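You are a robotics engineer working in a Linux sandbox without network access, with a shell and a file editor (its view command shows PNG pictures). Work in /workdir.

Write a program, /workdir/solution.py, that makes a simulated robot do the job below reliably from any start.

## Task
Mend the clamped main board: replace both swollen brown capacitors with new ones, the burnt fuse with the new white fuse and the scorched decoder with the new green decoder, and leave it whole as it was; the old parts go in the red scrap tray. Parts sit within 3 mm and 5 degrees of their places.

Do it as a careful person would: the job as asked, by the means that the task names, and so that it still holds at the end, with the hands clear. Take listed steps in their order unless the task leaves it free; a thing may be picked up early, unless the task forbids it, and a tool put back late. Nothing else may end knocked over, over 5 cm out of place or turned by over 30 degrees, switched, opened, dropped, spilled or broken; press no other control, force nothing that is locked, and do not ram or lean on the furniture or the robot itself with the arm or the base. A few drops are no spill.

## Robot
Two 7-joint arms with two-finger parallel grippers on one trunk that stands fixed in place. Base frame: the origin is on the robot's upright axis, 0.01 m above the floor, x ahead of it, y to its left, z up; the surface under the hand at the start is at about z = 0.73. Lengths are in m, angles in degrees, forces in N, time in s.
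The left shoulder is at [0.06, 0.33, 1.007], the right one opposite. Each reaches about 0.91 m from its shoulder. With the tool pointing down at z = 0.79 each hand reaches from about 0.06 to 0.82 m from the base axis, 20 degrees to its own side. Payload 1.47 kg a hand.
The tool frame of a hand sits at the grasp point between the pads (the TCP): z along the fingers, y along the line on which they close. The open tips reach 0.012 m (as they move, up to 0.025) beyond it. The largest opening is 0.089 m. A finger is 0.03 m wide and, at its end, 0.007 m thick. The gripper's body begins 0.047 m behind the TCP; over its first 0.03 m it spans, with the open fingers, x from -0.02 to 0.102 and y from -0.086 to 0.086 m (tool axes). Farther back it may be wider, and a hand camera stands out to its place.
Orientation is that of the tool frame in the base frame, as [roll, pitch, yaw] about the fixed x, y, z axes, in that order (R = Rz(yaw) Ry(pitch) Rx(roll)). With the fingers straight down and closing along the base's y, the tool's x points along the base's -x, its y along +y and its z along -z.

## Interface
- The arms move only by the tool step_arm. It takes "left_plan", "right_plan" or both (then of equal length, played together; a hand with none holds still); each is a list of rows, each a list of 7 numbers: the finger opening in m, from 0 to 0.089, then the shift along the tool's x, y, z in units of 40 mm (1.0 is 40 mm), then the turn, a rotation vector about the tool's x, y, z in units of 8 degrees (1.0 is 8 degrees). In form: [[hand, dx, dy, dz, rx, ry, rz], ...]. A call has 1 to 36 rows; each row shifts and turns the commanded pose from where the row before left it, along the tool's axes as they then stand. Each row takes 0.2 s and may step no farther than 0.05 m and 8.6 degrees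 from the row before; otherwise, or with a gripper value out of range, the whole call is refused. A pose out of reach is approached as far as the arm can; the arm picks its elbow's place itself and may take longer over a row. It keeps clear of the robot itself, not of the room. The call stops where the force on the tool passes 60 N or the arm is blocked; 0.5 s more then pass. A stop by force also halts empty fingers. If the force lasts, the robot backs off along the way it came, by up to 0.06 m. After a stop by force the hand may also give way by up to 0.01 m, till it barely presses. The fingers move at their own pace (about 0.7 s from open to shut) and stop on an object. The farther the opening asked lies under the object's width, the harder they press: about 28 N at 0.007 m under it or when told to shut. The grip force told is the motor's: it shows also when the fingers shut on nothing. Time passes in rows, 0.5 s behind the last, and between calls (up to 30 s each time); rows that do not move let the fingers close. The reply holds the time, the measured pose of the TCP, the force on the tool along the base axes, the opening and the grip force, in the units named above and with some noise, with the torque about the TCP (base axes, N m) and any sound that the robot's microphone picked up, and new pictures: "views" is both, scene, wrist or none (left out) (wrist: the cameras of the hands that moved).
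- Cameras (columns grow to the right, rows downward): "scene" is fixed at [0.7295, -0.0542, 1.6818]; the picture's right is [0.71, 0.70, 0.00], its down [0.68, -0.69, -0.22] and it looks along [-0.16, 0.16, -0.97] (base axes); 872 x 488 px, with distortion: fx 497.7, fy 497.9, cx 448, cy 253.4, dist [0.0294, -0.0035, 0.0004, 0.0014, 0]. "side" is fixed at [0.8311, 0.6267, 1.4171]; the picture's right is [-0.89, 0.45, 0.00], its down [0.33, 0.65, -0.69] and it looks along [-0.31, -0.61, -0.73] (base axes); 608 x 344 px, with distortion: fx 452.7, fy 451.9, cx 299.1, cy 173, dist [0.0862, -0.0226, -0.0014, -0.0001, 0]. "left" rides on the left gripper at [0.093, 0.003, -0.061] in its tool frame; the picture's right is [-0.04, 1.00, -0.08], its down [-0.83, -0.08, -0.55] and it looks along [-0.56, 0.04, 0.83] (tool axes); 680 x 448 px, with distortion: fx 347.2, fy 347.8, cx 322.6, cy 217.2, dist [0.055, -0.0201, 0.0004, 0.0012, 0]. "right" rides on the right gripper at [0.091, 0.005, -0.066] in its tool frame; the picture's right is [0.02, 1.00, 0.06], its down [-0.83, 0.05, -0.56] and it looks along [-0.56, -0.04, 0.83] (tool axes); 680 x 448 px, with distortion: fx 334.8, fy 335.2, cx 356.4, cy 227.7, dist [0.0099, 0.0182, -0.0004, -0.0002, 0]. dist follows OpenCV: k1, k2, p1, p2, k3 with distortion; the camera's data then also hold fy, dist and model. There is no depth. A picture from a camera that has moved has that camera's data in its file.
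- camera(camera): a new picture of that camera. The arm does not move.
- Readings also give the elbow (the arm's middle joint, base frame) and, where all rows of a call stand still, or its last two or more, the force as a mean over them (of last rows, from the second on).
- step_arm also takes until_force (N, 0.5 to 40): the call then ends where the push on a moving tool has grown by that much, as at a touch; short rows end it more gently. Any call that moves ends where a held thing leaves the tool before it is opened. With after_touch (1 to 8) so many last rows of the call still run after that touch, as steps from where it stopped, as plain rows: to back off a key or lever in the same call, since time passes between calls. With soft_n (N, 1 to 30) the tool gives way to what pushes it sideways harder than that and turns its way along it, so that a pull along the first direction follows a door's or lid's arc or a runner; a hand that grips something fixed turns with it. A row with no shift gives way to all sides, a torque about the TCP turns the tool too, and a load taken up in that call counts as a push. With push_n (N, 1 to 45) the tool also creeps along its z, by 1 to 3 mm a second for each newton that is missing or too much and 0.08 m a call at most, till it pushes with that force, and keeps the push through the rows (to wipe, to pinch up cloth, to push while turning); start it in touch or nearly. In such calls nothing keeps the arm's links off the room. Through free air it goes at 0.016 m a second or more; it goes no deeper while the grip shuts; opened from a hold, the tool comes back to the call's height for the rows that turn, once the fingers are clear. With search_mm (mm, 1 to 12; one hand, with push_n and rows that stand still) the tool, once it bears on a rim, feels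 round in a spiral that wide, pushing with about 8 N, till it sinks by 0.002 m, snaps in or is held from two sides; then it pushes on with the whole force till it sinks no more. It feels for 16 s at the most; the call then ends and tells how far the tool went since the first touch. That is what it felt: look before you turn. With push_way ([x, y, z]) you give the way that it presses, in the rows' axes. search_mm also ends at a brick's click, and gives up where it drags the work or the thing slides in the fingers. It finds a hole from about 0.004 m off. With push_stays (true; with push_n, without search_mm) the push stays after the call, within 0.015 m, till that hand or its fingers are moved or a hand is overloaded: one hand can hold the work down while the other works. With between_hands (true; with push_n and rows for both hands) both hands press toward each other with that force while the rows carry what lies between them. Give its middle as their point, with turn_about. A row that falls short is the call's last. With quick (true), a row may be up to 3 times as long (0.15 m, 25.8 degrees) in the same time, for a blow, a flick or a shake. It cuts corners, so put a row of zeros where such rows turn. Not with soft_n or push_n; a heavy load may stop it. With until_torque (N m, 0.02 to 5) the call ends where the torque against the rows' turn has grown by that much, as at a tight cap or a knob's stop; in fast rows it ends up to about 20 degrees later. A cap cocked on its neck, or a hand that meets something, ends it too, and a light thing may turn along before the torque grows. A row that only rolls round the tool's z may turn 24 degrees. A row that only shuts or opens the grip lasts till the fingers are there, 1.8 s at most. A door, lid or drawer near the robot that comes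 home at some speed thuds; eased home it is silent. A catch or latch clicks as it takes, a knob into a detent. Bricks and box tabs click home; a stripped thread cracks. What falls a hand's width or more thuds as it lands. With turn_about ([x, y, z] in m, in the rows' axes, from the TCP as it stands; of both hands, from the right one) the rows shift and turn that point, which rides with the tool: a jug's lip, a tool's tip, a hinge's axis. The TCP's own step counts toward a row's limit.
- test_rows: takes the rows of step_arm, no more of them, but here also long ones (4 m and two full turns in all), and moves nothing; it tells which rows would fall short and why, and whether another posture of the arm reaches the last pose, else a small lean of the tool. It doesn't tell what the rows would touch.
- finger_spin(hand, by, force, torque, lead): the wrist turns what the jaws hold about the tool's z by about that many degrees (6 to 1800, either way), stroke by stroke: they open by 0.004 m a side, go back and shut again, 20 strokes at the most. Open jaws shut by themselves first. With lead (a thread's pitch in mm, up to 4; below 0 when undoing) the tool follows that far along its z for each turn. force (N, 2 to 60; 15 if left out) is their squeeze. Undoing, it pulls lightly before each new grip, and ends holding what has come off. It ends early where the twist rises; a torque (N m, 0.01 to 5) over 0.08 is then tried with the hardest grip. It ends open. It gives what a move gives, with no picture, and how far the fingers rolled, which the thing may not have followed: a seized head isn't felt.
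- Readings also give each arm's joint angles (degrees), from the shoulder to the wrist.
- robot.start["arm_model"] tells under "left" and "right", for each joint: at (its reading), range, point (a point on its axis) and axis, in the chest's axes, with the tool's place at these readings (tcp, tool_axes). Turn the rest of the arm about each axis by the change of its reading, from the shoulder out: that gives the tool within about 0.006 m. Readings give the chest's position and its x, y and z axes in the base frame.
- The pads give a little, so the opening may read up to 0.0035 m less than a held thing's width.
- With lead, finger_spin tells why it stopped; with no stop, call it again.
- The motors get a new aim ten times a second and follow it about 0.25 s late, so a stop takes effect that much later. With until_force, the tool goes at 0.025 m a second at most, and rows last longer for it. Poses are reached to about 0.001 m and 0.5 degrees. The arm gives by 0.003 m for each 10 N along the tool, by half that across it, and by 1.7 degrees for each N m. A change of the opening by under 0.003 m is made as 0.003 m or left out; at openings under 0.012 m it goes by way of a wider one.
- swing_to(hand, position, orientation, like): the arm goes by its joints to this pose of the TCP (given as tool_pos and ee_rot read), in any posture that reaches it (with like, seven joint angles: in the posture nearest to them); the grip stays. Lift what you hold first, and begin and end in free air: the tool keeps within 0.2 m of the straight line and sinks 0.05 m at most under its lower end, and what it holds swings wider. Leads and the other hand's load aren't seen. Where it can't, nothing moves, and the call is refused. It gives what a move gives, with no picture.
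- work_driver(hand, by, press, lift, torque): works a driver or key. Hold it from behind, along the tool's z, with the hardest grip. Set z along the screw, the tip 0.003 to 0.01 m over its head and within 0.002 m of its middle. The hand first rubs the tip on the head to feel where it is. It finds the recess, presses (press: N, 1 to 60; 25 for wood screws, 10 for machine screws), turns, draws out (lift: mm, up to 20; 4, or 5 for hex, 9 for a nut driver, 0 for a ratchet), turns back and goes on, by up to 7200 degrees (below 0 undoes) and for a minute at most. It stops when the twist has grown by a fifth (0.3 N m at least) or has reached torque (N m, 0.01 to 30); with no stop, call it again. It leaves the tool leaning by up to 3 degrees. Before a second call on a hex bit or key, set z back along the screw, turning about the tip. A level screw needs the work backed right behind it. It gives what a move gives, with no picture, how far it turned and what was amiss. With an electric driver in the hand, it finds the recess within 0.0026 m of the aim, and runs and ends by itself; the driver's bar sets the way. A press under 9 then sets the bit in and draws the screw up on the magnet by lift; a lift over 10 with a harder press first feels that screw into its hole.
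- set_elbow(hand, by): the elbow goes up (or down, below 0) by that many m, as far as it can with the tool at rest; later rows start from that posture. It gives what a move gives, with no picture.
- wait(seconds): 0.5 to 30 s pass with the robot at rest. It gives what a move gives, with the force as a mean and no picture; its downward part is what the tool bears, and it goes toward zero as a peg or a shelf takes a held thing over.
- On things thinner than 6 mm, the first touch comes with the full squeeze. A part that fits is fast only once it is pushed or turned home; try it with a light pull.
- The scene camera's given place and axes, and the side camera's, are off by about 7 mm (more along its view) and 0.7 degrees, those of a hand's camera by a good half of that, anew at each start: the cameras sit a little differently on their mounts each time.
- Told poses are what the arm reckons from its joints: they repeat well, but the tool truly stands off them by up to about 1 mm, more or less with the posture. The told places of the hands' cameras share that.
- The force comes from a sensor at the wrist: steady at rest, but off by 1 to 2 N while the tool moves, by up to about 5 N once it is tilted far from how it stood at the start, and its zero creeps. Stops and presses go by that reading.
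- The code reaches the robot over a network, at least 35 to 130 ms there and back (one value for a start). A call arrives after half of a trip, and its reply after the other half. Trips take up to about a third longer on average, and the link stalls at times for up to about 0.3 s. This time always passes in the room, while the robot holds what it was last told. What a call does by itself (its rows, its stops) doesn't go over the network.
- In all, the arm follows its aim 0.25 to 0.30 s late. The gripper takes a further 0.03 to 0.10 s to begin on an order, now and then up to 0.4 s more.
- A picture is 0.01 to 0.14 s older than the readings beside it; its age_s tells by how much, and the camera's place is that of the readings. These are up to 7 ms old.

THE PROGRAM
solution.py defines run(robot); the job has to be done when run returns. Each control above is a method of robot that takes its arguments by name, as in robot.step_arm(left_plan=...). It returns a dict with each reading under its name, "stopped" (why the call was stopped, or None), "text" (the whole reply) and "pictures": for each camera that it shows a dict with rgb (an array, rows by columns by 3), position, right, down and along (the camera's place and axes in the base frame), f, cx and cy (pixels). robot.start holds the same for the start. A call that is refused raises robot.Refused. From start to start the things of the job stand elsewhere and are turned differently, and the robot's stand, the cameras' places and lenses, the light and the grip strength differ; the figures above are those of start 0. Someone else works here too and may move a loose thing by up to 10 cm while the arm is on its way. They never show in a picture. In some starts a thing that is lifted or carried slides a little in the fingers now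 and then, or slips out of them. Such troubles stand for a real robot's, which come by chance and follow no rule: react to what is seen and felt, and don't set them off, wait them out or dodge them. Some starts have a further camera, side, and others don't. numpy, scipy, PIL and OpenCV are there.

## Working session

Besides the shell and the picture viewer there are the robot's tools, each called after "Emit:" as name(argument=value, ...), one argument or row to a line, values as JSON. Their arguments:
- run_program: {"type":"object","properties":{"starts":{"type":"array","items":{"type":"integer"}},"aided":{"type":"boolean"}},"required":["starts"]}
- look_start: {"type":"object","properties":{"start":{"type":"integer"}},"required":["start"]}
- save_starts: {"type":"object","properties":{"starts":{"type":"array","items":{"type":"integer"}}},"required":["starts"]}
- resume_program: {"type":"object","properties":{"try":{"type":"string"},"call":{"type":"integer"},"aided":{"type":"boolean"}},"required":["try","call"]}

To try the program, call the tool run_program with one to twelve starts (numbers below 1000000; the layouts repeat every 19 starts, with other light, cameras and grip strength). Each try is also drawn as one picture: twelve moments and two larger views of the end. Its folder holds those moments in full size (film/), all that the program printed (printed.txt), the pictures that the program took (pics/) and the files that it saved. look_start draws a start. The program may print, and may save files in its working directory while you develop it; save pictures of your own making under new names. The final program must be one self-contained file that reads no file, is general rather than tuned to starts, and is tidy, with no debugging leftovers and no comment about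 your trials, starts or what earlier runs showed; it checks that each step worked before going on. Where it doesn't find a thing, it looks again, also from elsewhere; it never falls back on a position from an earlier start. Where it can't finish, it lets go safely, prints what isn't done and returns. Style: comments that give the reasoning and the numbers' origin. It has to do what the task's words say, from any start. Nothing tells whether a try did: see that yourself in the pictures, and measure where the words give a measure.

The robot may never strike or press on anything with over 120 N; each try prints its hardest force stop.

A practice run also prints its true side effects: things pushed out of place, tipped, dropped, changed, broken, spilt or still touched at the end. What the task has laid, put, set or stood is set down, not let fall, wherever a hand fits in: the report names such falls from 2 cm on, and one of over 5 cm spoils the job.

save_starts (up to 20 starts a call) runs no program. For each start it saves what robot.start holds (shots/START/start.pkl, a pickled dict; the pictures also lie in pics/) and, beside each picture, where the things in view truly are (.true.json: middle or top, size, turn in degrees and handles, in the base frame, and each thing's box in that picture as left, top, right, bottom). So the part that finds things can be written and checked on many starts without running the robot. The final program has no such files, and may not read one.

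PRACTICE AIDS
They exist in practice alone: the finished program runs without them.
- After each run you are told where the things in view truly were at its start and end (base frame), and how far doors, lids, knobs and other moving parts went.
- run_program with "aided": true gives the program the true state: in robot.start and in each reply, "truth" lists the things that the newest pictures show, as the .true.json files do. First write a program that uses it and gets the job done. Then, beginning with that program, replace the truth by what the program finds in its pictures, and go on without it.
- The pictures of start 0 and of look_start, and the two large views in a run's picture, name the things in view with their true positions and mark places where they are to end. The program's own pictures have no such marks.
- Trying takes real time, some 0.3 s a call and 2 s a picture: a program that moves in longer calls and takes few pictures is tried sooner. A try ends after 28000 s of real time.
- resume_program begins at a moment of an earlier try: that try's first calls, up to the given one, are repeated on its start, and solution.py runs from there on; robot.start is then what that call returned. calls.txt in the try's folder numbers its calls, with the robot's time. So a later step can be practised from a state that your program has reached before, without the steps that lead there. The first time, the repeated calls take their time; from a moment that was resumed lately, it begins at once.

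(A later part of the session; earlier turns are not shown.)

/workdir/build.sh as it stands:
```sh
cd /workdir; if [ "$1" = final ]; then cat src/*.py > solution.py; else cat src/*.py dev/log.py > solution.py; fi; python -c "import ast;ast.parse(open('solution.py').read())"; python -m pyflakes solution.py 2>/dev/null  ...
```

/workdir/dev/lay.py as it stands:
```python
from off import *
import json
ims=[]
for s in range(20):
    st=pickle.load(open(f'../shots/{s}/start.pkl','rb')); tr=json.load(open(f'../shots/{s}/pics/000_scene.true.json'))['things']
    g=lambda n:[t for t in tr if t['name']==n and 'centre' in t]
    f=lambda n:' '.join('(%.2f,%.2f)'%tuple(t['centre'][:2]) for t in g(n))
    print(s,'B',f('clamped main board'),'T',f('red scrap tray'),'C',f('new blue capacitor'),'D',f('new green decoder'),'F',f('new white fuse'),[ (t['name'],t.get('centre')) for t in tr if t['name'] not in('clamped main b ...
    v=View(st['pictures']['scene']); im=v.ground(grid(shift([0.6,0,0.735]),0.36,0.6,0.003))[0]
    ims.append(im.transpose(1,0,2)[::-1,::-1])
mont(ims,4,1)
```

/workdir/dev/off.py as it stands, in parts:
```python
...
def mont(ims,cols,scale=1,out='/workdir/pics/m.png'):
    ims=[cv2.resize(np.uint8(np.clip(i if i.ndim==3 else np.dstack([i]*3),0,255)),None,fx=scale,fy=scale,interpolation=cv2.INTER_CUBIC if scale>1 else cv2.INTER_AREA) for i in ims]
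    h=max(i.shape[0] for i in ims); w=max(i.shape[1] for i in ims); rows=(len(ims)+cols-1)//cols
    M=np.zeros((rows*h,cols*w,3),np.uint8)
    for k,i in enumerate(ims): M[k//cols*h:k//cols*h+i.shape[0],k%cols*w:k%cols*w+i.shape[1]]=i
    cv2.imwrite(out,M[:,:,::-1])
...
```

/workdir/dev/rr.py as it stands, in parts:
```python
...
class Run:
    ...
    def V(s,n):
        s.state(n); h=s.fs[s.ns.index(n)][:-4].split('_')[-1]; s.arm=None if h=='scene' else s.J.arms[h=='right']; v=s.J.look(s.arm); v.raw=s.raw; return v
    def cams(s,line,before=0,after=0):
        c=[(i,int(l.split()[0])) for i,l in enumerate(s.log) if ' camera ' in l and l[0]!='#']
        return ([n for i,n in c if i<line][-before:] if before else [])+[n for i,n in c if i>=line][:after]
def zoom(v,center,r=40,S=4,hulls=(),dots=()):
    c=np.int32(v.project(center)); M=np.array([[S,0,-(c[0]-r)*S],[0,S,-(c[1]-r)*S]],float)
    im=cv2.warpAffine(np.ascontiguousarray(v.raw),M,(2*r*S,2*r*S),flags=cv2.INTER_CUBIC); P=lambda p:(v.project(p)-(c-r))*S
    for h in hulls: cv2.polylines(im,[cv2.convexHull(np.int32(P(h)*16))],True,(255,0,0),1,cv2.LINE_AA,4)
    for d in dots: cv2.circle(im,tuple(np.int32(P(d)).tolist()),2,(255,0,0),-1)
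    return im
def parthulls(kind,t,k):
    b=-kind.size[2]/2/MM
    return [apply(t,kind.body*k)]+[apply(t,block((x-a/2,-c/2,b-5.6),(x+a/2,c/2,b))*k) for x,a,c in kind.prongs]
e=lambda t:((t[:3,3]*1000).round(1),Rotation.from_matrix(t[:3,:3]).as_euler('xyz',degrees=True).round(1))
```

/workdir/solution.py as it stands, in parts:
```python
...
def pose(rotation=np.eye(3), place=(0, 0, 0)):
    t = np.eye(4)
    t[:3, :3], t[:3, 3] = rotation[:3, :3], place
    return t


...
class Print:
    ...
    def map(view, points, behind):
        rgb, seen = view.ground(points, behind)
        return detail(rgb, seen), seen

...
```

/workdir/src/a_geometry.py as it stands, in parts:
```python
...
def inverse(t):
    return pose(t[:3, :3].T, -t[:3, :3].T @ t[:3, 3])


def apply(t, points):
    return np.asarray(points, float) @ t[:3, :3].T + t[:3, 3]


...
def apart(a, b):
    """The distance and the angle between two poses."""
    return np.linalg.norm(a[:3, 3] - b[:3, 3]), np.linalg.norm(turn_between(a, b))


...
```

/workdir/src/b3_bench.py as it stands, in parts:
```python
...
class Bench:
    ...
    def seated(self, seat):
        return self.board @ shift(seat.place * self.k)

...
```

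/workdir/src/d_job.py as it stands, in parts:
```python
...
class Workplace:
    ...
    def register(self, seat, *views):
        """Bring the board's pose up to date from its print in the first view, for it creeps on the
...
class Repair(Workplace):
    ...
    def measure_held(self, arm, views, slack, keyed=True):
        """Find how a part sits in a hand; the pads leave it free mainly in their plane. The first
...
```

```bash
cd /workdir/dev && python lay.py | cut -c1-260
```

```text
0 B (0.65,0.09) T (0.69,-0.16) C (0.73,0.26) (0.76,0.20) D (0.53,0.21) F (0.56,0.36) []
1 B (0.62,-0.10) T (0.67,-0.35) C (0.67,0.15) (0.65,0.08) D (0.47,-0.01) F (0.58,0.02) []
2 B (0.66,-0.01) T (0.67,-0.21) C (0.82,0.25) (0.80,0.14) D (0.56,0.15) F (0.66,0.33) []
3 B (0.60,-0.02) T (0.62,-0.26) C (0.68,0.22) (0.71,0.15) D (0.51,-0.04) F (0.50,0.21) []
4 B (0.62,-0.03) T (0.65,-0.26) C (0.74,-0.04) (0.78,0.20) D (0.52,-0.03) F (0.55,0.24) []
5 B (0.60,-0.10) T (0.61,-0.30) C (0.70,0.08) (0.76,0.15) D (0.54,0.10) F (0.56,0.21) []
6 B (0.59,-0.15) T (0.60,-0.36) C (0.72,0.01) (0.79,-0.21) D (0.46,-0.01) F (0.56,0.15) []
7 B (0.65,-0.04) T (0.68,-0.24) C (0.71,0.10) (0.81,0.22) D (0.60,0.20) F (0.63,0.29) []
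8 B (0.65,-0.01) T (0.68,-0.20) C (0.77,0.29) (0.72,0.17) D (0.55,0.10) F (0.56,0.33) []
9 B (0.64,0.01) T (0.64,-0.21) C (0.80,0.28) (0.74,0.17) D (0.59,0.22) F (0.62,0.27) []
10 B (0.67,0.00) T (0.68,-0.24) C (0.80,0.01) (0.73,0.16) D (0.63,0.24) F (0.78,0.30) []
11 B (0.64,0.05) T (0.68,-0.18) C (0.71,0.21) (0.74,0.07) D (0.54,0.03) F (0.63,0.35) []
12 B (0.62,-0.04) T (0.68,-0.29) C (0.74,-0.14) (0.71,0.09) D (0.49,0.12) F (0.73,0.24) []
13 B (0.60,-0.03) T  C (0.73,-0.03) (0.74,0.26) D (0.55,0.15) F (0.57,0.22) []
14 B (0.61,0.00) T (0.60,-0.26) C (0.72,0.04) (0.71,0.11) D (0.47,0.04) F (0.54,0.21) []
15 B (0.58,0.03) T (0.61,-0.18) C (0.72,-0.04) (0.71,0.05) D (0.47,0.22) F (0.56,0.34) []
16 B (0.57,-0.09) T (0.60,-0.30) C (0.57,0.07) (0.72,0.20) D (0.48,0.12) F (0.54,0.21) []
17 B (0.62,-0.16) T (0.63,-0.36) C (0.65,-0.04) (0.78,0.01) D (0.49,0.01) F (0.72,0.17) []
18 B (0.64,0.02) T (0.70,-0.21) C (0.63,0.28) (0.74,0.14) D (0.50,0.22) F (0.59,0.27) []
19 B (0.65,0.09) T (0.69,-0.16) C (0.73,0.26) (0.76,0.20) D (0.53,0.21) F (0.56,0.36) []
```

View /workdir/pics/m.png

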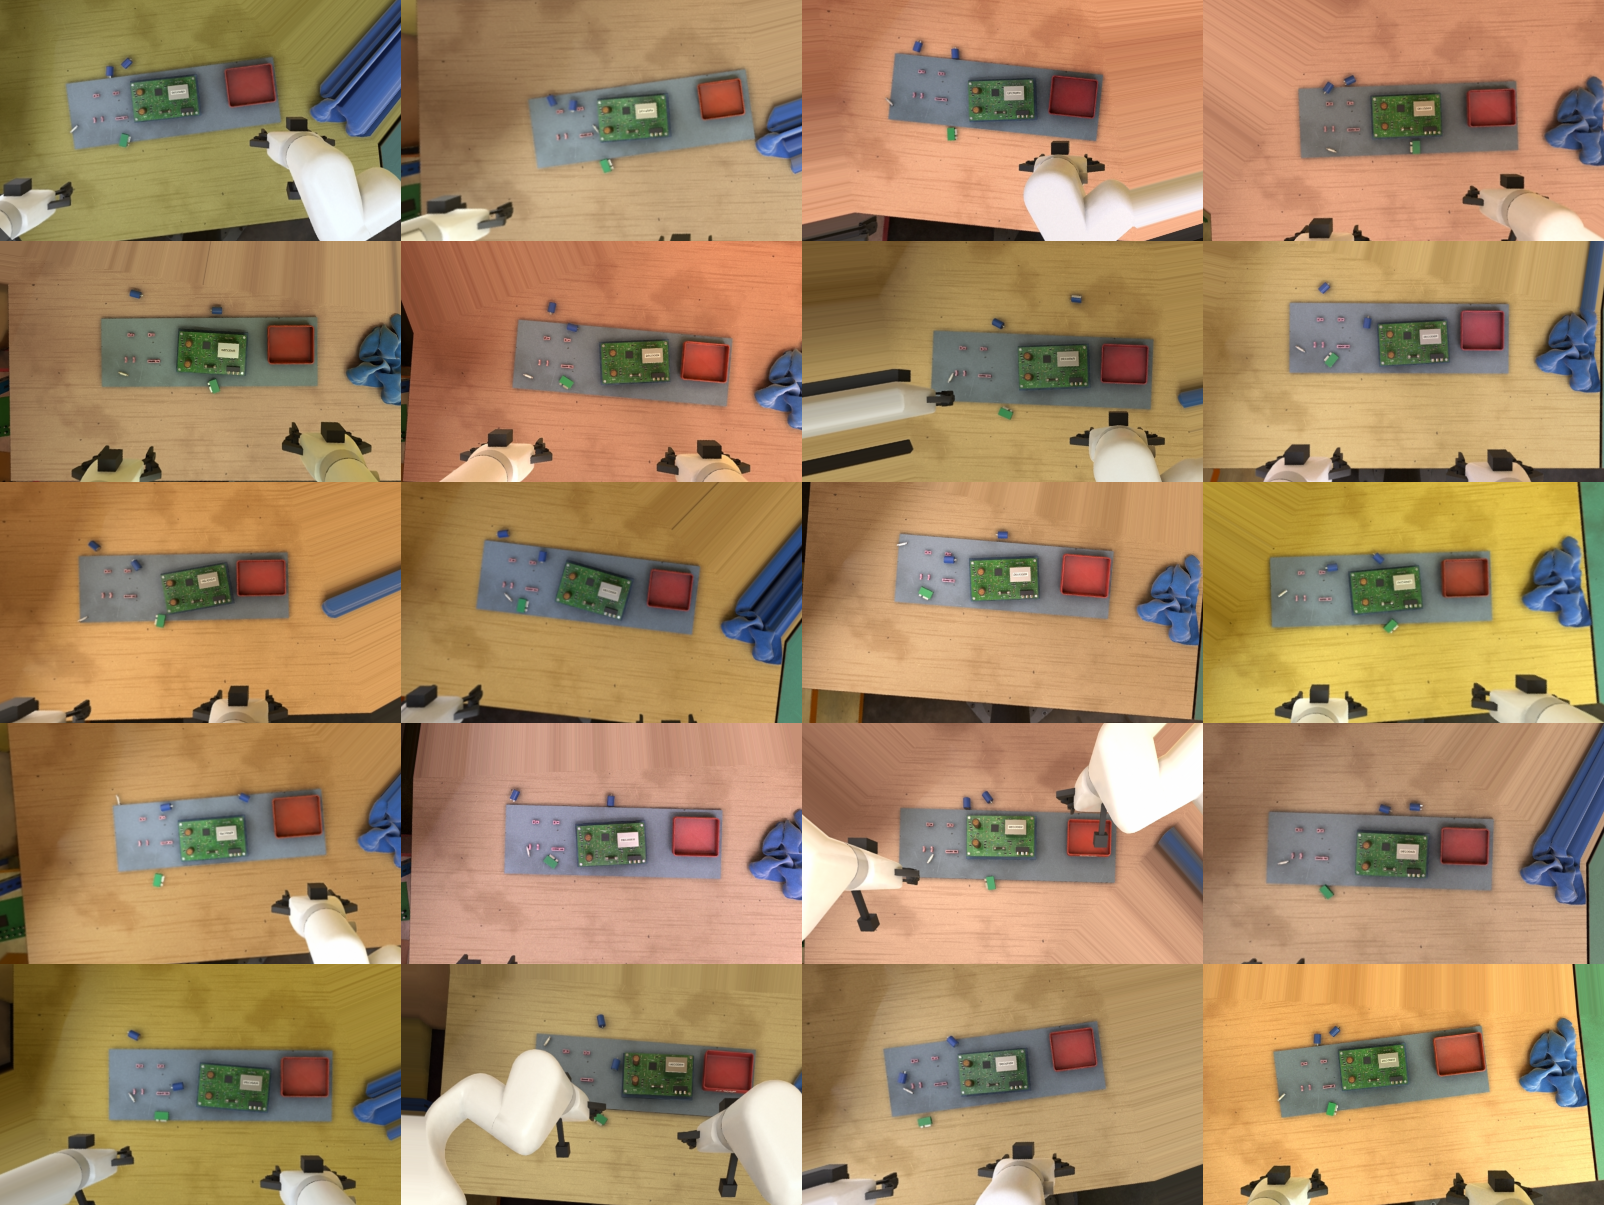

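```bash
cd /workdir && sh build.sh && grep -n "heard" solution.py | grep -v "self.heard" | cut -c1-140
```

```text
840:    def __init__(self, robot, name, heard):
1814:                print(s.n,r['time'],name[:2],h[0].upper(),len(k.get(h+'_plan',[])),o,np.array(r[h+'_tool_pos'])*1000,'F',np.array(r[h+'
```

Emit:
run_program(
  starts=[9,10,11,12],
)

```text
start 9: the program ran to its end; ended at 209 s after 143 calls; force stops 0; side effects: mb board is still touched; picture: runs/016_start9/film.png
truly, at the start (base frame, m): clamped main board middle [0.639, 0.013, 0.758], turned -106.0 degrees; new blue capacitor middle [0.804, 0.285, 0.742], turned 97.0 degrees; new blue capacitor middle [0.736, 0.165, 0.75], turned -101.0 degrees; new white fuse middle [0.617, 0.268, 0.742], turned -137.0 degrees; new green decoder middle [0.593, 0.224, 0.743], turned 170.0 degrees; tin shield cover middle [0.644, -0.037, 0.782], turned -106.0 degrees; swollen brown capacitor middle [0.631, 0.083, 0.783], turned -106.0 degrees; swollen brown capacitor middle [0.685, 0.067, 0.783], turned -106.0 degrees; burnt fuse middle [0.604, 0.025, 0.773], turned -106.0 degrees; red scrap tray top [0.642, -0.209, 0.743], turned -97.0 degrees; red scrap tray middle [0.642, -0.209, 0.752], turned -97.0 degrees; slate work mat middle [0.646, 0.032, 0.741], turned -97.0 degrees
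truly, at the end (base frame, m): clamped main board middle [0.639, 0.013, 0.758], turned -106.0 degrees; new blue capacitor middle [0.804, 0.285, 0.742], turned 97.0 degrees; new blue capacitor middle [0.735, 0.164, 0.75], turned -99.0 degrees; new white fuse middle [0.617, 0.268, 0.742], turned -137.0 degrees; new green decoder middle [0.593, 0.224, 0.743], turned 170.0 degrees; tin shield cover middle [0.643, -0.037, 0.782], turned -106.0 degrees; swollen brown capacitor middle [0.469, -0.033, 0.742], turned -45.0 degrees; swollen brown capacitor middle [0.621, -0.2, 0.754], turned -119.0 degrees; burnt fuse middle [0.604, 0.025, 0.773], turned -106.0 degrees; red scrap tray top [0.642, -0.209, 0.743], turned -97.0 degrees; slate work mat middle [0.646, 0.032, 0.741], turned -97.0 degrees; red scrap tray middle [0.642, -0.209, 0.752], turned -97.0 degrees
Trouble: the left arm did not get there (stopped in row 10 (left hand): the arm was blocked (hand on the other arm); the commanded pose is now the measured one)
lution.py", line 1437, in pull_out
    arm.close_on(seat.holds, bench.seated(seat), grip.width)
    ~~~~~~~~~~~~^^^^^^^^^^^^^^^^^^^^^^^^^^^^^^^^^^^^^^^^^^^^
  File "solution.py", line 1003, in close_on
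    raise Failed("the %s hand missed the %s" % (self.name, kind.name))
                                                           ^^^^^^^^^
AttributeError: 'NoneType' object has no attribute 'name'

start 10: the program ran to its end; ended at 997 s after 615 calls; force stops 0; side effects: mb decoder is still touched; picture: runs/016_start10/film.png
truly, at the start (base frame, m): clamped main board middle [0.67, 0.0, 0.766], turned -89.0 degrees; new blue capacitor middle [0.8, 0.006, 0.75], turned 88.0 degrees; new blue capacitor middle [0.729, 0.159, 0.758], turned -179.0 degrees; new white fuse middle [0.777, 0.303, 0.75], turned 101.0 degrees; new green decoder middle [0.629, 0.237, 0.751], turned 62.0 degrees; tin shield cover middle [0.688, -0.046, 0.79], turned -89.0 degrees; swollen brown capacitor middle [0.641, 0.064, 0.791], turned -89.0 degrees; swollen brown capacitor middle [0.697, 0.065, 0.791], turned -89.0 degrees; burnt fuse middle [0.632, 0.001, 0.781], turned -89.0 degrees; red scrap tray top [0.675, -0.238, 0.752], turned -96.0 degrees; red scrap tray middle [0.675, -0.238, 0.762], turned -96.0 degrees
truly, at the end (base frame, m): clamped main board middle [0.669, 0.001, 0.766], turned -89.0 degrees; new blue capacitor middle [0.697, 0.066, 0.791], turned -88.0 degrees; new blue capacitor middle [0.64, 0.064, 0.791], turned -89.0 degrees; new white fuse middle [0.632, 0.002, 0.781], turned 91.0 degrees; new green decoder middle [0.687, -0.046, 0.858], turned -89.0 degrees; tin shield cover middle [0.486, -0.171, 0.757], turned -29.0 degrees; swollen brown capacitor middle [0.678, -0.218, 0.762], turned -93.0 degrees; swollen brown capacitor middle [0.66, -0.261, 0.762], turned 83.0 degrees; burnt fuse middle [0.699, -0.262, 0.755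], turned 171.0 degrees; scorched decoder middle [0.708, -0.285, 0.758], turned -107.0 degrees; red scrap tray top [0.675, -0.238, 0.752], turned -96.0 degrees; slate work mat middle [0.675, 0.002, 0.749], turned -96.0 degrees; red scrap tray middle [0.675, -0.238, 0.762], turned -96.0 degrees
Trouble: the right arm did not get there (out of reach)
Trouble: the left arm did not get there (out of reach)
Trouble: the left arm did not get there (out of reach)
Trouble: the left arm did not get there (out of reach)
 File "solution.py", line 1729, in fit_new
    arm = self.fetch(seat)
  File "solution.py", line 1573, in fetch
    t = self.find_cover() if kind is COVER else self.find(kind)
        ~~~~~~~~~~~~~~~^^
  File "solution.py", line 1840, in g
    if L.fails>MAXFAIL: raise RuntimeError('too many failures')
                        ^^^^^^^^^^^^^^^^^^^^^^^^^^^^^^^^^^^^^^^
RuntimeError: too many failures

start 11: the program ran to its end; ended at 997 s after 629 calls; force stops 0; side effects: none; picture: runs/016_start11/film.png
truly, at the start (base frame, m): clamped main board middle [0.643, 0.049, 0.766], turned -84.0 degrees; new blue capacitor middle [0.709, 0.207, 0.758], turned -172.0 degrees; new blue capacitor middle [0.738, 0.073, 0.758], turned 139.0 degrees; new white fuse middle [0.633, 0.348, 0.75], turned -54.0 degrees; new green decoder middle [0.538, 0.032, 0.749], turned 137.0 degrees; tin shield cover middle [0.665, 0.004, 0.79], turned -84.0 degrees; swollen brown capacitor middle [0.61, 0.111, 0.791], turned -84.0 degrees; swollen brown capacitor middle [0.666, 0.116, 0.791], turned -84.0 degrees; burnt fuse middle [0.606, 0.048, 0.781], turned -84.0 degrees; red scrap tray top [0.679, -0.177, 0.752], turned -88.0 degrees; red scrap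 tray middle [0.679, -0.177, 0.762], turned -88.0 degrees; slate work mat middle [0.647, 0.061, 0.749], turned -88.0 degrees
truly, at the end (base frame, m): clamped main board middle [0.642, 0.05, 0.766], turned -84.0 degrees; new blue capacitor middle [0.665, 0.117, 0.791], turned -85.0 degrees; new blue capacitor middle [0.609, 0.111, 0.791], turned -85.0 degrees; new white fuse middle [0.605, 0.048, 0.781], turned -84.0 degrees; new green decoder middle [0.664, 0.005, 0.787], turned -85.0 degrees; tin shield cover middle [0.664, 0.005, 0.79], turned -85.0 degrees; swollen brown capacitor middle [0.678, -0.152, 0.762], turned -106.0 degrees; swollen brown capacitor middle [0.654, -0.177, 0.762], turned -118.0 degrees; burnt fuse middle [0.698, -0.204, 0.755], turned 175.0 degrees; scorched decoder middle [0.698, -0.196, 0.768], turned -102.0 degrees; red scrap tray top [0.679, -0.177, 0.752], turned -88.0 degrees; blue cloth middle [0.667, -0.453, 0.76], its own corners [[0.8, -0.49, 0.74], [0.749, -0.419, 0.74], [0.597, -0.396, 0.74], [0.543, -0.545, 0.762]], 28% lying open; red scrap tray middle [0.679, -0.177, 0.762], turned -88.0 degrees
Trouble: the new capacitor cannot be gripped where it lies
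Trouble: the new capacitor cannot be gripped where it lies
Trouble: the left arm did not get there (out of reach)

start 12: the program ran to its end; ended at 170 s after 112 calls; force stops 0; side effects: mb board is still touched; picture: runs/016_start12/film.png
truly, at the start (base frame, m): clamped main board middle [0.616, -0.043, 0.765], turned -86.0 degrees; new blue capacitor middle [0.736, -0.135, 0.757], turned 3.0 degrees; new blue capacitor middle [0.71, 0.089, 0.757], turned -169.0 degrees; new white fuse middle [0.733, 0.238, 0.742], turned -167.0 degrees; new green decoder middle [0.492, 0.122, 0.743], turned 168.0 degrees; tin shield cover middle [0.636, -0.087, 0.787], turned -86.0 degrees; swollen brown capacitor middle [0.586, 0.017, 0.789], turned -86.0 degrees; swollen brown capacitor middle [0.64, 0.02, 0.789], turned -86.0 degrees; burnt fuse middle [0.581, -0.044, 0.78], turned -86.0 degrees; red scrap tray top [0.677, -0.29, 0.751], turned -86.0 degrees; red scrap tray middle [0.677, -0.29, 0.761], turned -86.0 degrees; slate work mat middle [0.639, -0.062, 0.748], turned -86.0 degrees; blue cloth middle [0.649, -0.573, 0.76], its own corners [[0.781, -0.613, 0.74], [0.731, -0.541, 0.74], [0.581, -0.515, 0.74], [0.523, -0.662, 0.761]], 28% lying open
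truly, at the end (base frame, m): clamped main board middle [0.616, -0.043, 0.765], turned -86.0 degrees; new blue capacitor middle [0.737, -0.136, 0.757], turned -25.0 degrees; new blue capacitor middle [0.709, 0.089, 0.757], turned -169.0 degrees; new white fuse middle [0.733, 0.238, 0.742], turned -167.0 degrees; new green decoder middle [0.492, 0.122, 0.743], turned 168.0 degrees; tin shield cover middle [0.636, -0.087, 0.787], turned -86.0 degrees; swollen brown capacitor middle [0.586, 0.017, 0.789], turned -86.0 degrees; swollen brown capacitor middle [0.467, -0.058, 0.75], turned -118.0 degrees; burnt fuse middle [0.58, -0.044, 0.78], turned -86.0 degrees; red scrap tray top [0.677, -0.29, 0.751], turned -86.0 degrees; slate work mat middle [0.639, -0.062, 0.748], turned -86.0 degrees; red scrap tray middle [0.677, -0.29, 0.761], turned -86.0 degrees
Trouble: the left arm did not get there (out of reach)
lution.py", line 1437, in pull_out
    arm.close_on(seat.holds, bench.seated(seat), grip.width)
    ~~~~~~~~~~~~^^^^^^^^^^^^^^^^^^^^^^^^^^^^^^^^^^^^^^^^^^^^
  File "solution.py", line 1003, in close_on
    raise Failed("the %s hand missed the %s" % (self.name, kind.name))
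                                                           ^^^^^^^^^
AttributeError: 'NoneType' object has no attribute 'name'
```

```bash
cd /workdir && for s in 12 9; do a=$(grep -n -m1 FAILED runs/016_start$s/log.txt | cut -d: -f1); ./lg 016_start$s $((a-14)) $a a | cut -c1-120; done
```

```text
87:67 97.8 st R 1 [640.6 21.3 816.9] F [-2.3 -1.6 -11.3] w 20.4 
88:68 98.5 st R 1 [640.2 21.1 817.3] F [-0.2 -0.6 -14.1] w 20.4 
89:69 99.3 st L 1 [579.3 56.6 789] F [0.3 0.5 22] w 0 
90:70 100.1 st R 1 [640.3 21.1 817.6] F [-1.1 -0.6 -15.1] w 20.4 
91:71 102.3 st L 8 push_n=23.703037779997736 [579.1 56.7 789] F [2.8 -0.4 25.5] w 0 
92:72 103.1 st R 1 [640.3 21.5 818.5] F [-2.4 -0.1 -17.4] w 20.4 
93:73 105.3 st L 8 push_n=27.08918603428313 [578.8 56.8 789.1] F [1.8 -0.6 30.2] w 0 
94:74 106.1 st R 1 [640.5 21.5 820.5] F [-4.9 -2.3 -16.8] w 20.4 
95:75 108.2 st L 8 push_n=30.47533428856852 [579.3 57 788.7] F [6.2 -2 31.5] w 0 pop
96:76 109 st R 1 [643.8 24.7 837.2] F [0.1 0.1 -0.1] w 20.4 
97:77 110.6 st R 5 [639.3 21.3 860.9] F [-0.1 0.1 -0.2] w 20.4 
98:78 111.4 st L 1 [582.2 56 789.3] F [-6.2 5.8 7.2] w 0 
99:79 112.2 st L 1 [582.3 55.9 789.3] F [0.3 1 0.1] w 0 
100:80 113.6 st L 4 [583.3 54.4 861.8] F [0.4 0.6 -0.3] w 0 
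101:# FAILED in remove the left arm did not get there (out of reach)
128:99 146.1 st R 12 [624.7 77.1 808.5] F [-0.2 -0.4 -0.5] w 35.2 
129:100 149.1 st R 12 [624.6 76.7 808.9] F [-0.6 -0.3 -0.4] w 35.2 
130:# settle [0.2 0.1 0.5] [0.1 0 -0.2]
131:101 150.1 st R 1 [624.3 76.8 808.9] F [-0.3 0.3 -0.5] w 21.3 
132:102 150.9 st R 1 [624.3 76.8 808.9] F [-0.8 0.3 -0.8] w 21.3 
133:103 151.6 st R 1 [624.4 76.9 808.9] F [-1.5 -1.1 -1.9] w 21.3 
134:104 152.4 st R 1 [624.6 77.1 809] F [-1.7 -2.2 -6.5] w 21.3 
135:105 153.2 st R 1 [624.7 77.1 809] F [-2.4 -1.5 -8.4] w 21.3 
136:106 154 st R 1 [624.7 77.1 809.4] F [-2.9 -1.4 -10] w 21.3 
137:107 154.8 st R 1 [629.8 79.6 824.8] F [0.2 0.2 1] w 21.3 pop
138:108 156.5 st R 6 [624.8 76.8 853.9] F [-0.2 -0.3 -1.1] w 21.3 
139:109 157.3 st L 1 [668.9 113.4 782.8] F [-0.9 0.4 2.4] w 0 
140:110 158.1 st L 1 [670.2 113.2 783] F [-0.4 -0.2 1.6] w 0 
141:111 160.8 st L 12 [653.1 117.1 911] F [-2.4 1.7 -7] w 0 the arm was blocked (hand on the other arm) 
142:# FAILED in remove the left arm did not get there ( the arm was blocked (hand on the other arm); the commanded pose 
```

```bash
cd /workdir && for s in 10 11; do for a in $(grep -n FAILED runs/016_start$s/log.txt | grep -v gripped | head -2| cut -d: -f1); do ./lg 016_start$s $((a-7)) $a a | cut -c1-130; echo; done; done
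```

```text
396:287 452.7 st R 3 [639.6 64.4 845] F [0 -0.1 -0.2] w 35.2 
397:288 454.7 st L 5 [568.5 163.4 896.3] F [-1.7 0.8 -3.5] w 88.8 
398:289 458.4 sw L 0 [352.9 362.6 999.6] F [-0.4 -0.2 0.3] w 88.8 [-6 -36 0 143 0 72 -6] 
399:290 459.4 st L 2 [349.6 380.5 969.6] F [-0.3 0 0.2] w 88.8 
400:# >> remove (seat:fuse)
401:# plan_pull -> (Grip(T([4.1 0 26.2] [180 -40 180]) 5.8 c1.0) T([-105.5 -46.3 19.4] [125 0 90])) 0.3s
402:291 460.6 st R 3 [638.9 63.4 861.4] F [0.2 0 -0.2] w 35.2 
403:# FAILED in remove the right arm did not get there (out of reach)

683:496 776.1 st R 12 [687.7 -44.9 827.4] F [0.3 0.1 -0.1] w 7.5 
684:497 779.1 st R 12 [687.3 -45.8 828.1] F [0.2 0.1 -0.2] w 7.5 
685:# settle [-0.1 -0.2 0.4] [0 0.1 0]
686:498 780 st L 1 [350.1 380.3 970.1] F [-0.3 0 0.3] w 88.4 
687:499 782.2 st L 6 [361.9 321.3 1070.1] F [-0.6 -0.3 -0.3] w 88.4 
688:500 785.6 sw L 0 [557.7 23.8 966.7] F [1 0.8 -0.7] w 88.4 [53 22 0 121 74 -46 -53] 
689:501 786.7 st L 8 [582.6 -15.2 966.2] F [1 0.8 -0.9] w 88.4 
690:# FAILED in set_in the left arm did not get there (out of reach)

822:# register T([642.3 48.9 771.9] [0 0 -84]) 1.2886
823:567 895.8 st R 14 [664.5 4 825.5] F [0.2 0.8 -0.4] w 58.7 
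824:# settle [0 -0.3 0.5] [-0.1 -0.1 0.2]
825:568 896.6 st L 1 [350.1 380.4 970.2] F [-0.5 0 -0.5] w 88.8 
826:569 899.6 st L 10 [369.1 286 1130.6] F [-0.7 0.3 -0.4] w 88.8 
827:570 902.3 sw L 0 [520.3 44.7 1032.6] F [-0.5 0 -0.7] w 88.8 [39 -4 2 122 -48 44 51] 
828:571 903.3 st L 12 [541.6 6.2 1031.9] F [-0.4 0 -0.6] w 88.8 
829:# FAILED in set_in the left arm did not get there (out of reach)
```

```bash
cd /workdir && grep -E "^ *(29[01]|50[0-2]|288)\b" runs/016_start10/calls.txt | cut -c1-600; ./lg 016_start10 691 712 a | cut -c1-130;  ./lg 016_start10 404 412 a | cut -c1-130
```

```text
288 454.7 s step_arm
290 459.4 s step_arm
291 460.6 s step_arm
500 785.6 s swing_to
501 786.7 s step_arm
502 788.6 s step_arm
691:# >> let_go ()
692:502 788.6 st R 6 [687.1 -46.4 887.7] F [0.1 0.1 -0.6] w 7.5 
693:# >> set_aside (right -0.05)
694:503 790.3 st L 4 [563.1 15.2 1026.2] F [1.1 1.1 -1.1] w 88.4 
695:504 793.7 sw L 0 [357.2 345.3 1030.3] F [-0.5 0.2 0.7] w 88.4 [-2 -36 0 138 0 77 -2] 
696:505 795.2 st L 4 [350.4 380.9 970.5] F [-0.4 -0.3 0.3] w 88.4 
697:506 798 sw R 0 [409.2 -64.5 928.2] F [-0.5 0.5 -0.8] w 7.5 [38 -16 -1 149 -4 22 7] 
698:507 camera right
699:508 800.9 sw R 0 [490.6 -69.2 865] F [-0.3 -1 -0.9] w 7.5 [49 31 0 98 -43 83 47] 
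700:509 802.1 st R 3 [490.3 -68.8 813.8] F [-0.4 -1.2 -0.8] w 7.5 
701:510 804.3 st R 2 until_=3 [490.1 -68.9 776.1] F [0.2 -0.9 -1.2] w 7.5 
702:511 806.4 st R 10 until_=3 [489.9 -68.6 766.3] F [-0.3 -1.3 -0.4] w 7.5 TOUCH 
703:512 807.2 st R 1 [489.9 -68.6 766.3] F [-0.1 -1.3 -0.6] w 7.5 
704:513 808.3 st R 1 [489.8 -68.6 766.2] F [-0.3 -1.2 -1] w 12 
705:514 809.3 st R 1 [490 -68.8 767.5] F [0.1 -1.1 1.6] w 21.6 
706:515 810.6 st R 3 [489.1 -68.9 811.5] F [-0.2 -1.2 -0.9] w 22 
707:# put_down -> T([496.1 -85.4 752] [51 -1 -159]) 0.1s
708:# >> fit_(seat:decoder)
709:516 812.3 st R 1 [489.3 -69 811.3] F [-0.2 -1.2 -1] w 88.8 
710:517 813.9 st R 4 [489.8 -68.1 884.8] F [0 -1.2 -1.2] w 88.8 
711:518 816.3 sw R 0 [430.8 -98.3 860.6] F [-0.6 0.5 -0.8] w 88.8 [55 -6 -26 153 -19 8 18] 
712:519 camera right
404:# >> let_go ()
405:292 461.7 st R 6 [636.9 62.7 872.1] F [0.1 0 -0.1] w 35.2 
406:# >> remove (seat:fuse)
407:# plan_pull -> (Grip(T([4.1 0 26.2] [180 -40 180]) 5.8 c1.0) T([-105.5 -46.3 19.4] [125 0 90])) 0.2s
408:293 465.5 sw R 0 [349.7 -380.5 969.7] F [0.2 0.2 -0.2] w 35.2 [-9 -35 0 148 0 67 -9] 
409:294 467 st L 1 [349.7 380.2 970] F [-0.3 0 0.4] w 0 
410:295 469.4 sw L 0 [620.6 103.4 858.6] F [-1.3 0.7 -2.9] w 0 [5 32 1 102 67 60 -36] 
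411:296 470.5 st L 2 [620.5 103.8 836.6] F [-1.2 0.8 -3.1] w 0 
412:297 camera left
```

```bash
cd /workdir && cat src/*.py > solution.py && cat >> solution.py <<'E'

def run(robot):
    np.set_printoptions(precision=1,suppress=True,linewidth=200)
    s=robot.start
    def P(r,n): return pose(Rotation.from_euler("xyz", r[n+"_ee_rot"], degrees=True).as_matrix(), r[n+"_tool_pos"])
    def go(n,way,cnt,w):
        r=robot.wait(seconds=.5); t=P(r,n); rows=[[w,*map(float,np.array(way)@t[:3,:3]/cnt/.04),0,0,0]]*cnt
        print('TEST',robot.test_rows(**{n+'_plan':rows}))
        r=robot.step_arm(**{n+'_plan':rows}); print(r['stopped'],r['text'][:420].split('time')[0],r[n+'_tool_pos'],r[n+'_joint angles'],r[n+'_elbow'])
    print(s['right_joint angles'],s['right_elbow'],s['right_ee_rot'],s['left_ee_rot'])
    go('left',(.025,-.039,0),2,.089); go('left',(0,0,-.15),5,.089)
    go('right',(0,0,.1),4,0)
E
```

```text
(no output)
```

Emit:
resume_program(
  try="016_start10",
  call=500,
)

```text
start 10: the program ran to its end; ended at 794 s after 9 calls; force stops 0; side effects: mb decoder is still touched; picture: runs/017_start10/film.png
truly, at the start (base frame, m): clamped main board middle [0.67, 0.0, 0.766], turned -89.0 degrees; new blue capacitor middle [0.8, 0.006, 0.75], turned 88.0 degrees; new blue capacitor middle [0.729, 0.159, 0.758], turned -179.0 degrees; new white fuse middle [0.777, 0.303, 0.75], turned 101.0 degrees; new green decoder middle [0.629, 0.237, 0.751], turned 62.0 degrees; tin shield cover middle [0.688, -0.046, 0.79], turned -89.0 degrees; swollen brown capacitor middle [0.641, 0.064, 0.791], turned -89.0 degrees; swollen brown capacitor middle [0.697, 0.065, 0.791], turned -89.0 degrees; burnt fuse middle [0.632, 0.001, 0.781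], turned -89.0 degrees; red scrap tray top [0.675, -0.238, 0.752], turned -96.0 degrees; red scrap tray middle [0.675, -0.238, 0.762], turned -96.0 degrees
truly, at the end (base frame, m): clamped main board middle [0.669, 0.001, 0.766], turned -89.0 degrees; new blue capacitor middle [0.697, 0.066, 0.791], turned -88.0 degrees; new blue capacitor middle [0.64, 0.064, 0.791], turned -89.0 degrees; new white fuse middle [0.632, 0.002, 0.781], turned 91.0 degrees; new green decoder middle [0.686, -0.046, 0.9], turned -89.0 degrees; tin shield cover middle [0.486, -0.171, 0.757], turned -29.0 degrees; swollen brown capacitor middle [0.678, -0.218, 0.762], turned -93.0 degrees; swollen brown capacitor middle [0.66, -0.261, 0.762], turned 83.0 degrees; burnt fuse middle [0.699, -0.262, 0.755], turned 171.0 degrees; scorched decoder middle [0.708, -0.285, 0.758], turned -107.0 degrees; red scrap tray top [0.675, -0.238, 0.752], turned -96.0 degrees; slate work mat middle [0.675, 0.002, 0.749], turned -96.0 degrees; red scrap tray middle [0.675, -0.238, 0.762], turned -96.0 degrees
[23.1, 53.7, 2.2, 59.6, -1.8, 66.8, -65.6] [0.3051, -0.223, 1.138] [180.0, -0.1, 90.7] [-155.0, -60.0, -31.1]
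TEST {'stopped': None, 'text': 'every row is in reach', 'every row is in reach': '', 'pictures': {}}
None  [0.5826, -0.0151, 0.9664] [53.8, 29.8, 0.9, 108.0, 81.3, -45.5, -61.9] [0.1721, 0.1751, 1.235]
TEST {'stopped': None, 'text': 'every row is in reach', 'every row is in reach': '', 'pictures': {}}
None  [0.5833, -0.0148, 0.8166] [52.6, 49.4, 0.6, 110.1, 61.2, -51.8, -34.0] [0.216, 0.1259, 1.1581]
TEST {'stopped': None, 'text': 'every row is in reach', 'every row is in reach': '', 'pictures': {}}
None  [0.6864, -0.0455, 0.9274] [23.2, 51.4, 2.7, 47.1, -2.0, 81.5, -65.5] [0.2999, -0.2251, 1.1491]
```

```bash
cd /workdir && cat src/*.py > solution.py && cat >> solution.py <<'E'

def run(robot):
    def P(r,n): return pose(Rotation.from_euler("xyz", r[n+"_ee_rot"], degrees=True).as_matrix(), r[n+"_tool_pos"])
    def go(n,ways,w):
        r=robot.wait(seconds=.5); t=P(r,n); rows=sum(([[w,*map(float,np.array(way)@t[:3,:3]/cnt/.04),0,0,0]]*cnt for way,cnt in ways),[])
        print('TEST',robot.test_rows(**{n+'_plan':rows})['text'])
        r=robot.step_arm(**{n+'_plan':rows}); print(r['stopped'],[l for l in r['text'].split('\n') if l[:4] not in('left','righ','ches')],r[n+'_tool_pos'],r[n+'_joint angles'])
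    go('left',[((.025,-.039,0),2),((0,0,-.16),6)],.089)
    go('right',[((0,0,.16),6)],0)
    go('right',[((0,0,.03),6)],0)
E
```

```text
(no output)
```

Emit:
resume_program(
  try="016_start10",
  call=500,
)

```text
start 10: the program ran to its end; ended at 795 s after 9 calls; force stops 0; side effects: mb decoder is still touched; picture: runs/018_start10/film.png
truly, at the start (base frame, m): clamped main board middle [0.67, 0.0, 0.766], turned -89.0 degrees; new blue capacitor middle [0.8, 0.006, 0.75], turned 88.0 degrees; new blue capacitor middle [0.729, 0.159, 0.758], turned -179.0 degrees; new white fuse middle [0.777, 0.303, 0.75], turned 101.0 degrees; new green decoder middle [0.629, 0.237, 0.751], turned 62.0 degrees; tin shield cover middle [0.688, -0.046, 0.79], turned -89.0 degrees; swollen brown capacitor middle [0.641, 0.064, 0.791], turned -89.0 degrees; swollen brown capacitor middle [0.697, 0.065, 0.791], turned -89.0 degrees; burnt fuse middle [0.632, 0.001, 0.781], turned -89.0 degrees; red scrap tray top [0.675, -0.238, 0.752], turned -96.0 degrees; red scrap tray middle [0.675, -0.238, 0.762], turned -96.0 degrees
truly, at the end (base frame, m): clamped main board middle [0.669, 0.001, 0.766], turned -89.0 degrees; new blue capacitor middle [0.697, 0.066, 0.791], turned -88.0 degrees; new blue capacitor middle [0.64, 0.064, 0.791], turned -89.0 degrees; new white fuse middle [0.632, 0.002, 0.781], turned 91.0 degrees; new green decoder middle [0.685, -0.047, 0.956], turned -89.0 degrees; tin shield cover middle [0.486, -0.171, 0.757], turned -29.0 degrees; swollen brown capacitor middle [0.678, -0.218, 0.762], turned -93.0 degrees; swollen brown capacitor middle [0.66, -0.261, 0.762], turned 83.0 degrees; burnt fuse middle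 [0.699, -0.262, 0.755], turned 171.0 degrees; scorched decoder middle [0.708, -0.285, 0.758], turned -107.0 degrees; red scrap tray top [0.675, -0.238, 0.752], turned -96.0 degrees; slate work mat middle [0.675, 0.002, 0.749], turned -96.0 degrees; red scrap tray middle [0.675, -0.238, 0.762], turned -96.0 degrees
TEST every row is in reach
None ['time: 789.3'] [0.5829, -0.0146, 0.8061] [52.6, 51.0, 0.4, 109.5, 60.6, -52.2, -32.9]
TEST right hand would fall short: row 6 (row 6: the arm is stretched; short by 0.009 m and 0.0 degrees; no clear posture reaches the last pose from here; it does with the tool turned by [11.0, -10.0, 0.0] degrees about the base axes)
None ['time: 792.4'] [0.6861, -0.046, 0.9788] [23.9, 59.7, 2.0, 23.7, -1.6, 96.4, -65.9]
TEST right hand would fall short: row 2, 4 (row 2: the arm is stretched; short by 0.005 m and 0.0 degrees; no clear posture reaches the last pose from here; it does with the tool turned by [11.0, -10.0, 0.0] degrees about the base axes)
None ['time: 794.8'] [0.6851, -0.0467, 0.9841] [23.9, 60.3, 1.9, 21.8, -1.5, 97.6, -66.0]
```

```bash
cd /workdir && cat src/*.py > solution.py && cat >> solution.py <<'E'

def run(robot):
    def P(r,n): return pose(Rotation.from_euler("xyz", r[n+"_ee_rot"], degrees=True).as_matrix(), r[n+"_tool_pos"])
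    def go(r,n,ways,w):
        t=P(r,n); rows=sum(([[w,*map(float,np.array(way)@t[:3,:3]/cnt/.04),0,0,0]]*cnt for way,cnt in ways),[])
        print('TEST',robot.test_rows(**{n+'_plan':rows})['text'])
        r=robot.step_arm(**{n+'_plan':rows}); print(r['stopped'],[l for l in r['text'].split('\n') if l[:5] not in('left_','right','chest') or 'short' in l],r[n+'_tool_pos'],r[n+'_joint angles']); return r
    s=robot.start; print(s['time'],s['right_tool_pos'],s['right_ee_rot'],s['right_joint angles'])
    r=go(s,'right',[((0,0,.06),3)],.035)
    r=go(r,'right',[((0,0,.06),6)],.035)
E
```

```text
(no output)
```

Emit:
resume_program(
  try="016_start10",
  call=290,
)

```text
start 10: the program ran to its end; ended at 462 s after 4 calls; force stops 0; side effects: none; picture: runs/019_start10/film.png
truly, at the start (base frame, m): clamped main board middle [0.67, 0.0, 0.766], turned -89.0 degrees; new blue capacitor middle [0.8, 0.006, 0.75], turned 88.0 degrees; new blue capacitor middle [0.729, 0.159, 0.758], turned -179.0 degrees; new white fuse middle [0.777, 0.303, 0.75], turned 101.0 degrees; new green decoder middle [0.629, 0.237, 0.751], turned 62.0 degrees; tin shield cover middle [0.688, -0.046, 0.79], turned -89.0 degrees; swollen brown capacitor middle [0.641, 0.064, 0.791], turned -89.0 degrees; swollen brown capacitor middle [0.697, 0.065, 0.791], turned -89.0 degrees; burnt fuse middle [0.632, 0.001, 0.781], turned -89.0 degrees; red scrap tray top [0.675, -0.238, 0.752], turned -96.0 degrees; red scrap tray middle [0.675, -0.238, 0.762], turned -96.0 degrees
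truly, at the end (base frame, m): clamped main board middle [0.669, 0.0, 0.766], turned -89.0 degrees; new blue capacitor middle [0.697, 0.066, 0.791], turned -88.0 degrees; new blue capacitor middle [0.639, 0.063, 0.791], turned -89.0 degrees; new white fuse middle [0.777, 0.303, 0.75], turned 101.0 degrees; new green decoder middle [0.628, 0.237, 0.751], turned 62.0 degrees; tin shield cover middle [0.688, -0.046, 0.79], turned -89.0 degrees; swollen brown capacitor middle [0.678, -0.218, 0.762], turned -93.0 degrees; swollen brown capacitor middle [0.66, -0.261, 0.762], turned 82.0 degrees; burnt fuse middle [0.632, 0.001, 0.781], turned -89.0 degrees; red scrap tray top [0.675, -0.238, 0.752], turned -96.0 degrees; slate work mat middle [0.675, 0.002, 0.749], turned -96.0 degrees; red scrap tray middle [0.675, -0.238, 0.762], turned -96.0 degrees
459.4 [0.6394, 0.0651, 0.8449] [179.9, 4.0, 33.5] [33.7, 70.9, 2.7, 24.9, -2.6, 88.3, 1.4]
TEST right hand would fall short: row 2 (row 2: the arm is stretched; short by 0.02 m and 0.0 degrees; no clear posture reaches the last pose from here; it does with the tool turned by [8.0, -13.0, 0.0] degrees about the base axes)
None ['time: 460.6', 'right hand out of reach, approached as far as the arm can: row 2 (row 2: the arm is stretched; short by 0.02 m and 0.0 degrees)'] [0.6376, 0.0637, 0.8645] [34.0, 71.8, 1.7, 19.9, -1.8, 92.1, 1.2]
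TEST right hand would fall short: row 3, 5 (row 3: the arm is stretched; short by 0.01 m and 0.0 degrees; no clear posture reaches the last pose from here; it does with the tool turned by [8.0, -13.0, 0.0] degrees about the base axes)
None ['time: 462.0', 'right hand out of reach, approached as far as the arm can: row 3 (row 3: the arm is stretched; short by 0.01 m and 0.0 degrees)'] [0.6363, 0.0622, 0.8845] [33.9, 68.8, 1.4, 22.2, -1.1, 92.4, 1.0]
```

```bash
cd /workdir && cat > dev/ins.py <<'E'
import sys,glob,re
import numpy as np
num=lambda s:np.array(re.findall(r'-?\d+\.?\d*',s),float)
for d in sorted(glob.glob('/workdir/runs/'+sys.argv[1]+'*')):
    print('==',d.split('/')[-1]); o=None
    for i,l in enumerate(open(d+'/log.txt'),1):
        if '>> set_in' in l: o=[str(i),l.split('(')[1][0].upper(),l.split(':')[1][:3]]; z0=None; P=None; sup=[]
        elif o is None: continue
        elif '>> press_home' in l: o.append('|top')
        elif '>>' in l or 'END' in l: print(*o); o=None
        elif 'FAILED' in l: o.append('FAIL')
        elif 'fit ' in l: sup.append(l.split()[-1][1:3] if l.split()[-1]<'1' else '1')
        elif '# sight' in l:
            v=num(l); z0=P[2]-v[8]; o.append('\n   <%s h%.1f,%.1f r%d,%d off %.1f,%.1f,%.1f r%d,%d,%d>'%(' '.join(sup[-3:]),v[0],v[2],v[3]%360-180,v[4],*v[6:])); sup=[]
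        elif l[0]!='#' and ' st '+o[1] in l:
            P=num(l.split('[')[1].split(']')[0]); F=num(l.split('F [')[1].split(']')[0])
            if z0 is not None and('TOUCH' in l or abs(F[2])>2.5 or 'snap' in l): o.append('%s%.1f@%d%s'%('T'*('TOUCH' in l),P[2]-z0,F[2],'SNAP'*('snap' in l)))
        elif 'snap' in l and 'FAILED' not in l: o.append('snap!')
E
python dev/ins.py 016
```

```text
== 016_start10
245 L cap 
   <.3 1 .9 h-0.8,25.1 r0,-2 off -0.6,-0.8,15.7 r0,2,1> T6.1@0 5.4@2 5.3@3 4.6@6 3.3@8 2.2@13 -0.4@14SNAP -0.7@6
332 R cap 
   <.8 .8 .8 h-0.7,27.1 r-10,6 off -0.1,0.2,14.1 r-1,-1,-1> T6.6@0 6.3@2 6.0@3 5.3@5 4.7@8 3.7@13 1.2@15 -2.3@18 -2.2@8 -2.2@3 
   <.9 .8 .3 h-0.7,27.1 r-10,6 off 3.0,-5.5,-2.0 r0,0,0> 
   <.8 .9 .8 h0.7,23.7 r3,-2 off 2.3,-3.5,14.0 r13,9,-1> T6.4@0 5.9@3 5.3@6 4.9@10 4.4@13 3.0@17 -1.3@16SNAP -1.6@8 -1.6@3
482 L fus 
   <1 .9 .7 h-15.1,23.0 r0,36 off -0.4,0.1,14.0 r0,5,-180> T2.7@-1 2.3@3 1.6@5 0.9@9 0.8@13 -1.4@14 -1.2@3 
   <1 .9 .6 h-11.4,20.1 r1,38 off 0.9,-0.1,3.1 r1,-2,179> |top T9.2@-1 8.7@8 8.6@15 8.5@19 5.8@27SNAP 6.6@9 6.8@2
674 R dec FAIL
754 R dec FAIL
834 R dec FAIL
== 016_start11
252 L cap 
   <.4 1 1 h0.1,25.4 r0,0 off -0.5,-0.4,14.1 r0,0,0> T6.4@0 5.6@2 4.8@6 3.7@9 2.6@13 -0.5@13SNAP -0.7@6
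387 L cap 
   <.9 1 .9 h0.7,25.3 r0,0 off 0.0,0.0,14.3 r0,0,1> T5.9@0 4.9@4 4.4@6 3.1@10 -0.4@10SNAP
540 L fus 
   <1 .8 .7 h-13.4,22.5 r0,40 off 0.3,0.5,15.8 r0,0,-180> T4.2@0 4.2@3 3.9@2 3.8@5 3.7@9 3.3@10 2.7@14 -0.3@15SNAP -0.1@4
721 R dec 
   <1 .8 .7 h0.3,31.4 r-1,0 off 0.8,0.3,6.3 r-1,0,0> 
   <1 .8 .4 h0.1,31.2 r0,1 off 0.0,0.1,9.8 r1,-1,0> 
   <1 .8 .4 h0.2,30.0 r1,1 off 0.1,0.1,10.0 r0,-1,0> T-1.6@0 
   <1 1 .5 h-0.5,37.8 r0,2 off -0.0,-0.3,-11.1 r-1,0,0> |top T-1.3@0SNAP
816 R cov FAIL
867 L cov 
   <.9 .9 .7 h0.2,25.2 r0,0 off 0.2,0.6,13.4 r0,0,0> T0.9@0 0.7@4 0.6@7 0.3@10 -0.7@11SNAP -0.9@7
== 016_start12
== 016_start9
```

```bash
cd /workdir/dev && cat > sv.py <<'E'
# sv.py RUN:LINE ... : the two views of the sight before that log line, prior (dots) and fit (lines)
from rr import *
ims=[]
def sight_at(r,line):
    a,b=r.cams(line,2); va=r.V(a); arm=r.arm; vb=r.V(b); kind=arm.load; t0=arm.at@arm.held
    s=min((s for s in r.B.seats if s.new is kind),key=lambda s:apart(r.B.seated(s),t0)[0]); return arm,s,[va,vb]
if __name__=='__main__':
  for a in sys.argv[1:]:
    name,line=a.split(':'); r=Run(name); line=next(i for i in range(int(line)-1,9999) if '# sight' in r.log[i]); arm,s,views=sight_at(r,line); kind=arm.load; t0=arm.at@arm.held
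    ok=r.J.register(s,*views); p=r.J.measure_held(arm,views,.1); t=arm.at@arm.held; print(a,ok,p is not None,*e(inverse(arm.at)@t0),*e(arm.held))
    for v in views: ims.append(zoom(v,t[:3,3],64,3,parthulls(kind,t,r.B.k),apply(t0,kind.body[::max(1,len(kind.body)//24)]*r.B.k)))
  mont(ims,4)
E
sed -i 's/b-5.6/b-5.1/' rr.py; grep -n "# sight" ../runs/016_start11/log.txt | cut -c1-20 | tr '\n' ' '; python sv.py 016_start11:721 016_start11:765 016_start10:332 016_start10:482 016_start11:540 016_start11:867
```

```text
271:# sight held T([ 406:# sight held T([ 559:# sight held T([ 742:# sight held T([ 755:# sight held T([ 766:# sight held T([ 780:# sight held T([ 888:# sight held T([ 016_start11:721 True True [-0.5  0.  22.5] [179.8  -0.1  -0.4] [ 0.3  0.2 31.4] [179.5   0.   -0.9]
016_start11:765 True True [ 0.1  0.2 31.2] [-179.8    0.7   -0.9] [ 0.2  0.1 30. ] [-179.4    1.4   -0.8]
016_start10:332 True True [-0.4  0.  25.8] [171.4   5.1 119.4] [-0.7 -0.1 27.1] [170.4   6.1 119.3]
016_start10:482 True True [-14.2  -0.   22.9] [179.9  40.2 179.8] [-15.1  -0.   23. ] [179.8  35.9 179.6]
016_start11:540 True True [-14.2   0.   23.3] [-179.8   40.1 -179.9] [-13.4   0.2  22.5] [179.5  39.8 179.4]
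016_start11:867 True True [-0.3  0.  23.4] [180.   -0.1  -0.2] [ 0.2 -0.1 25.2] [179.7   0.   -0. ]
```

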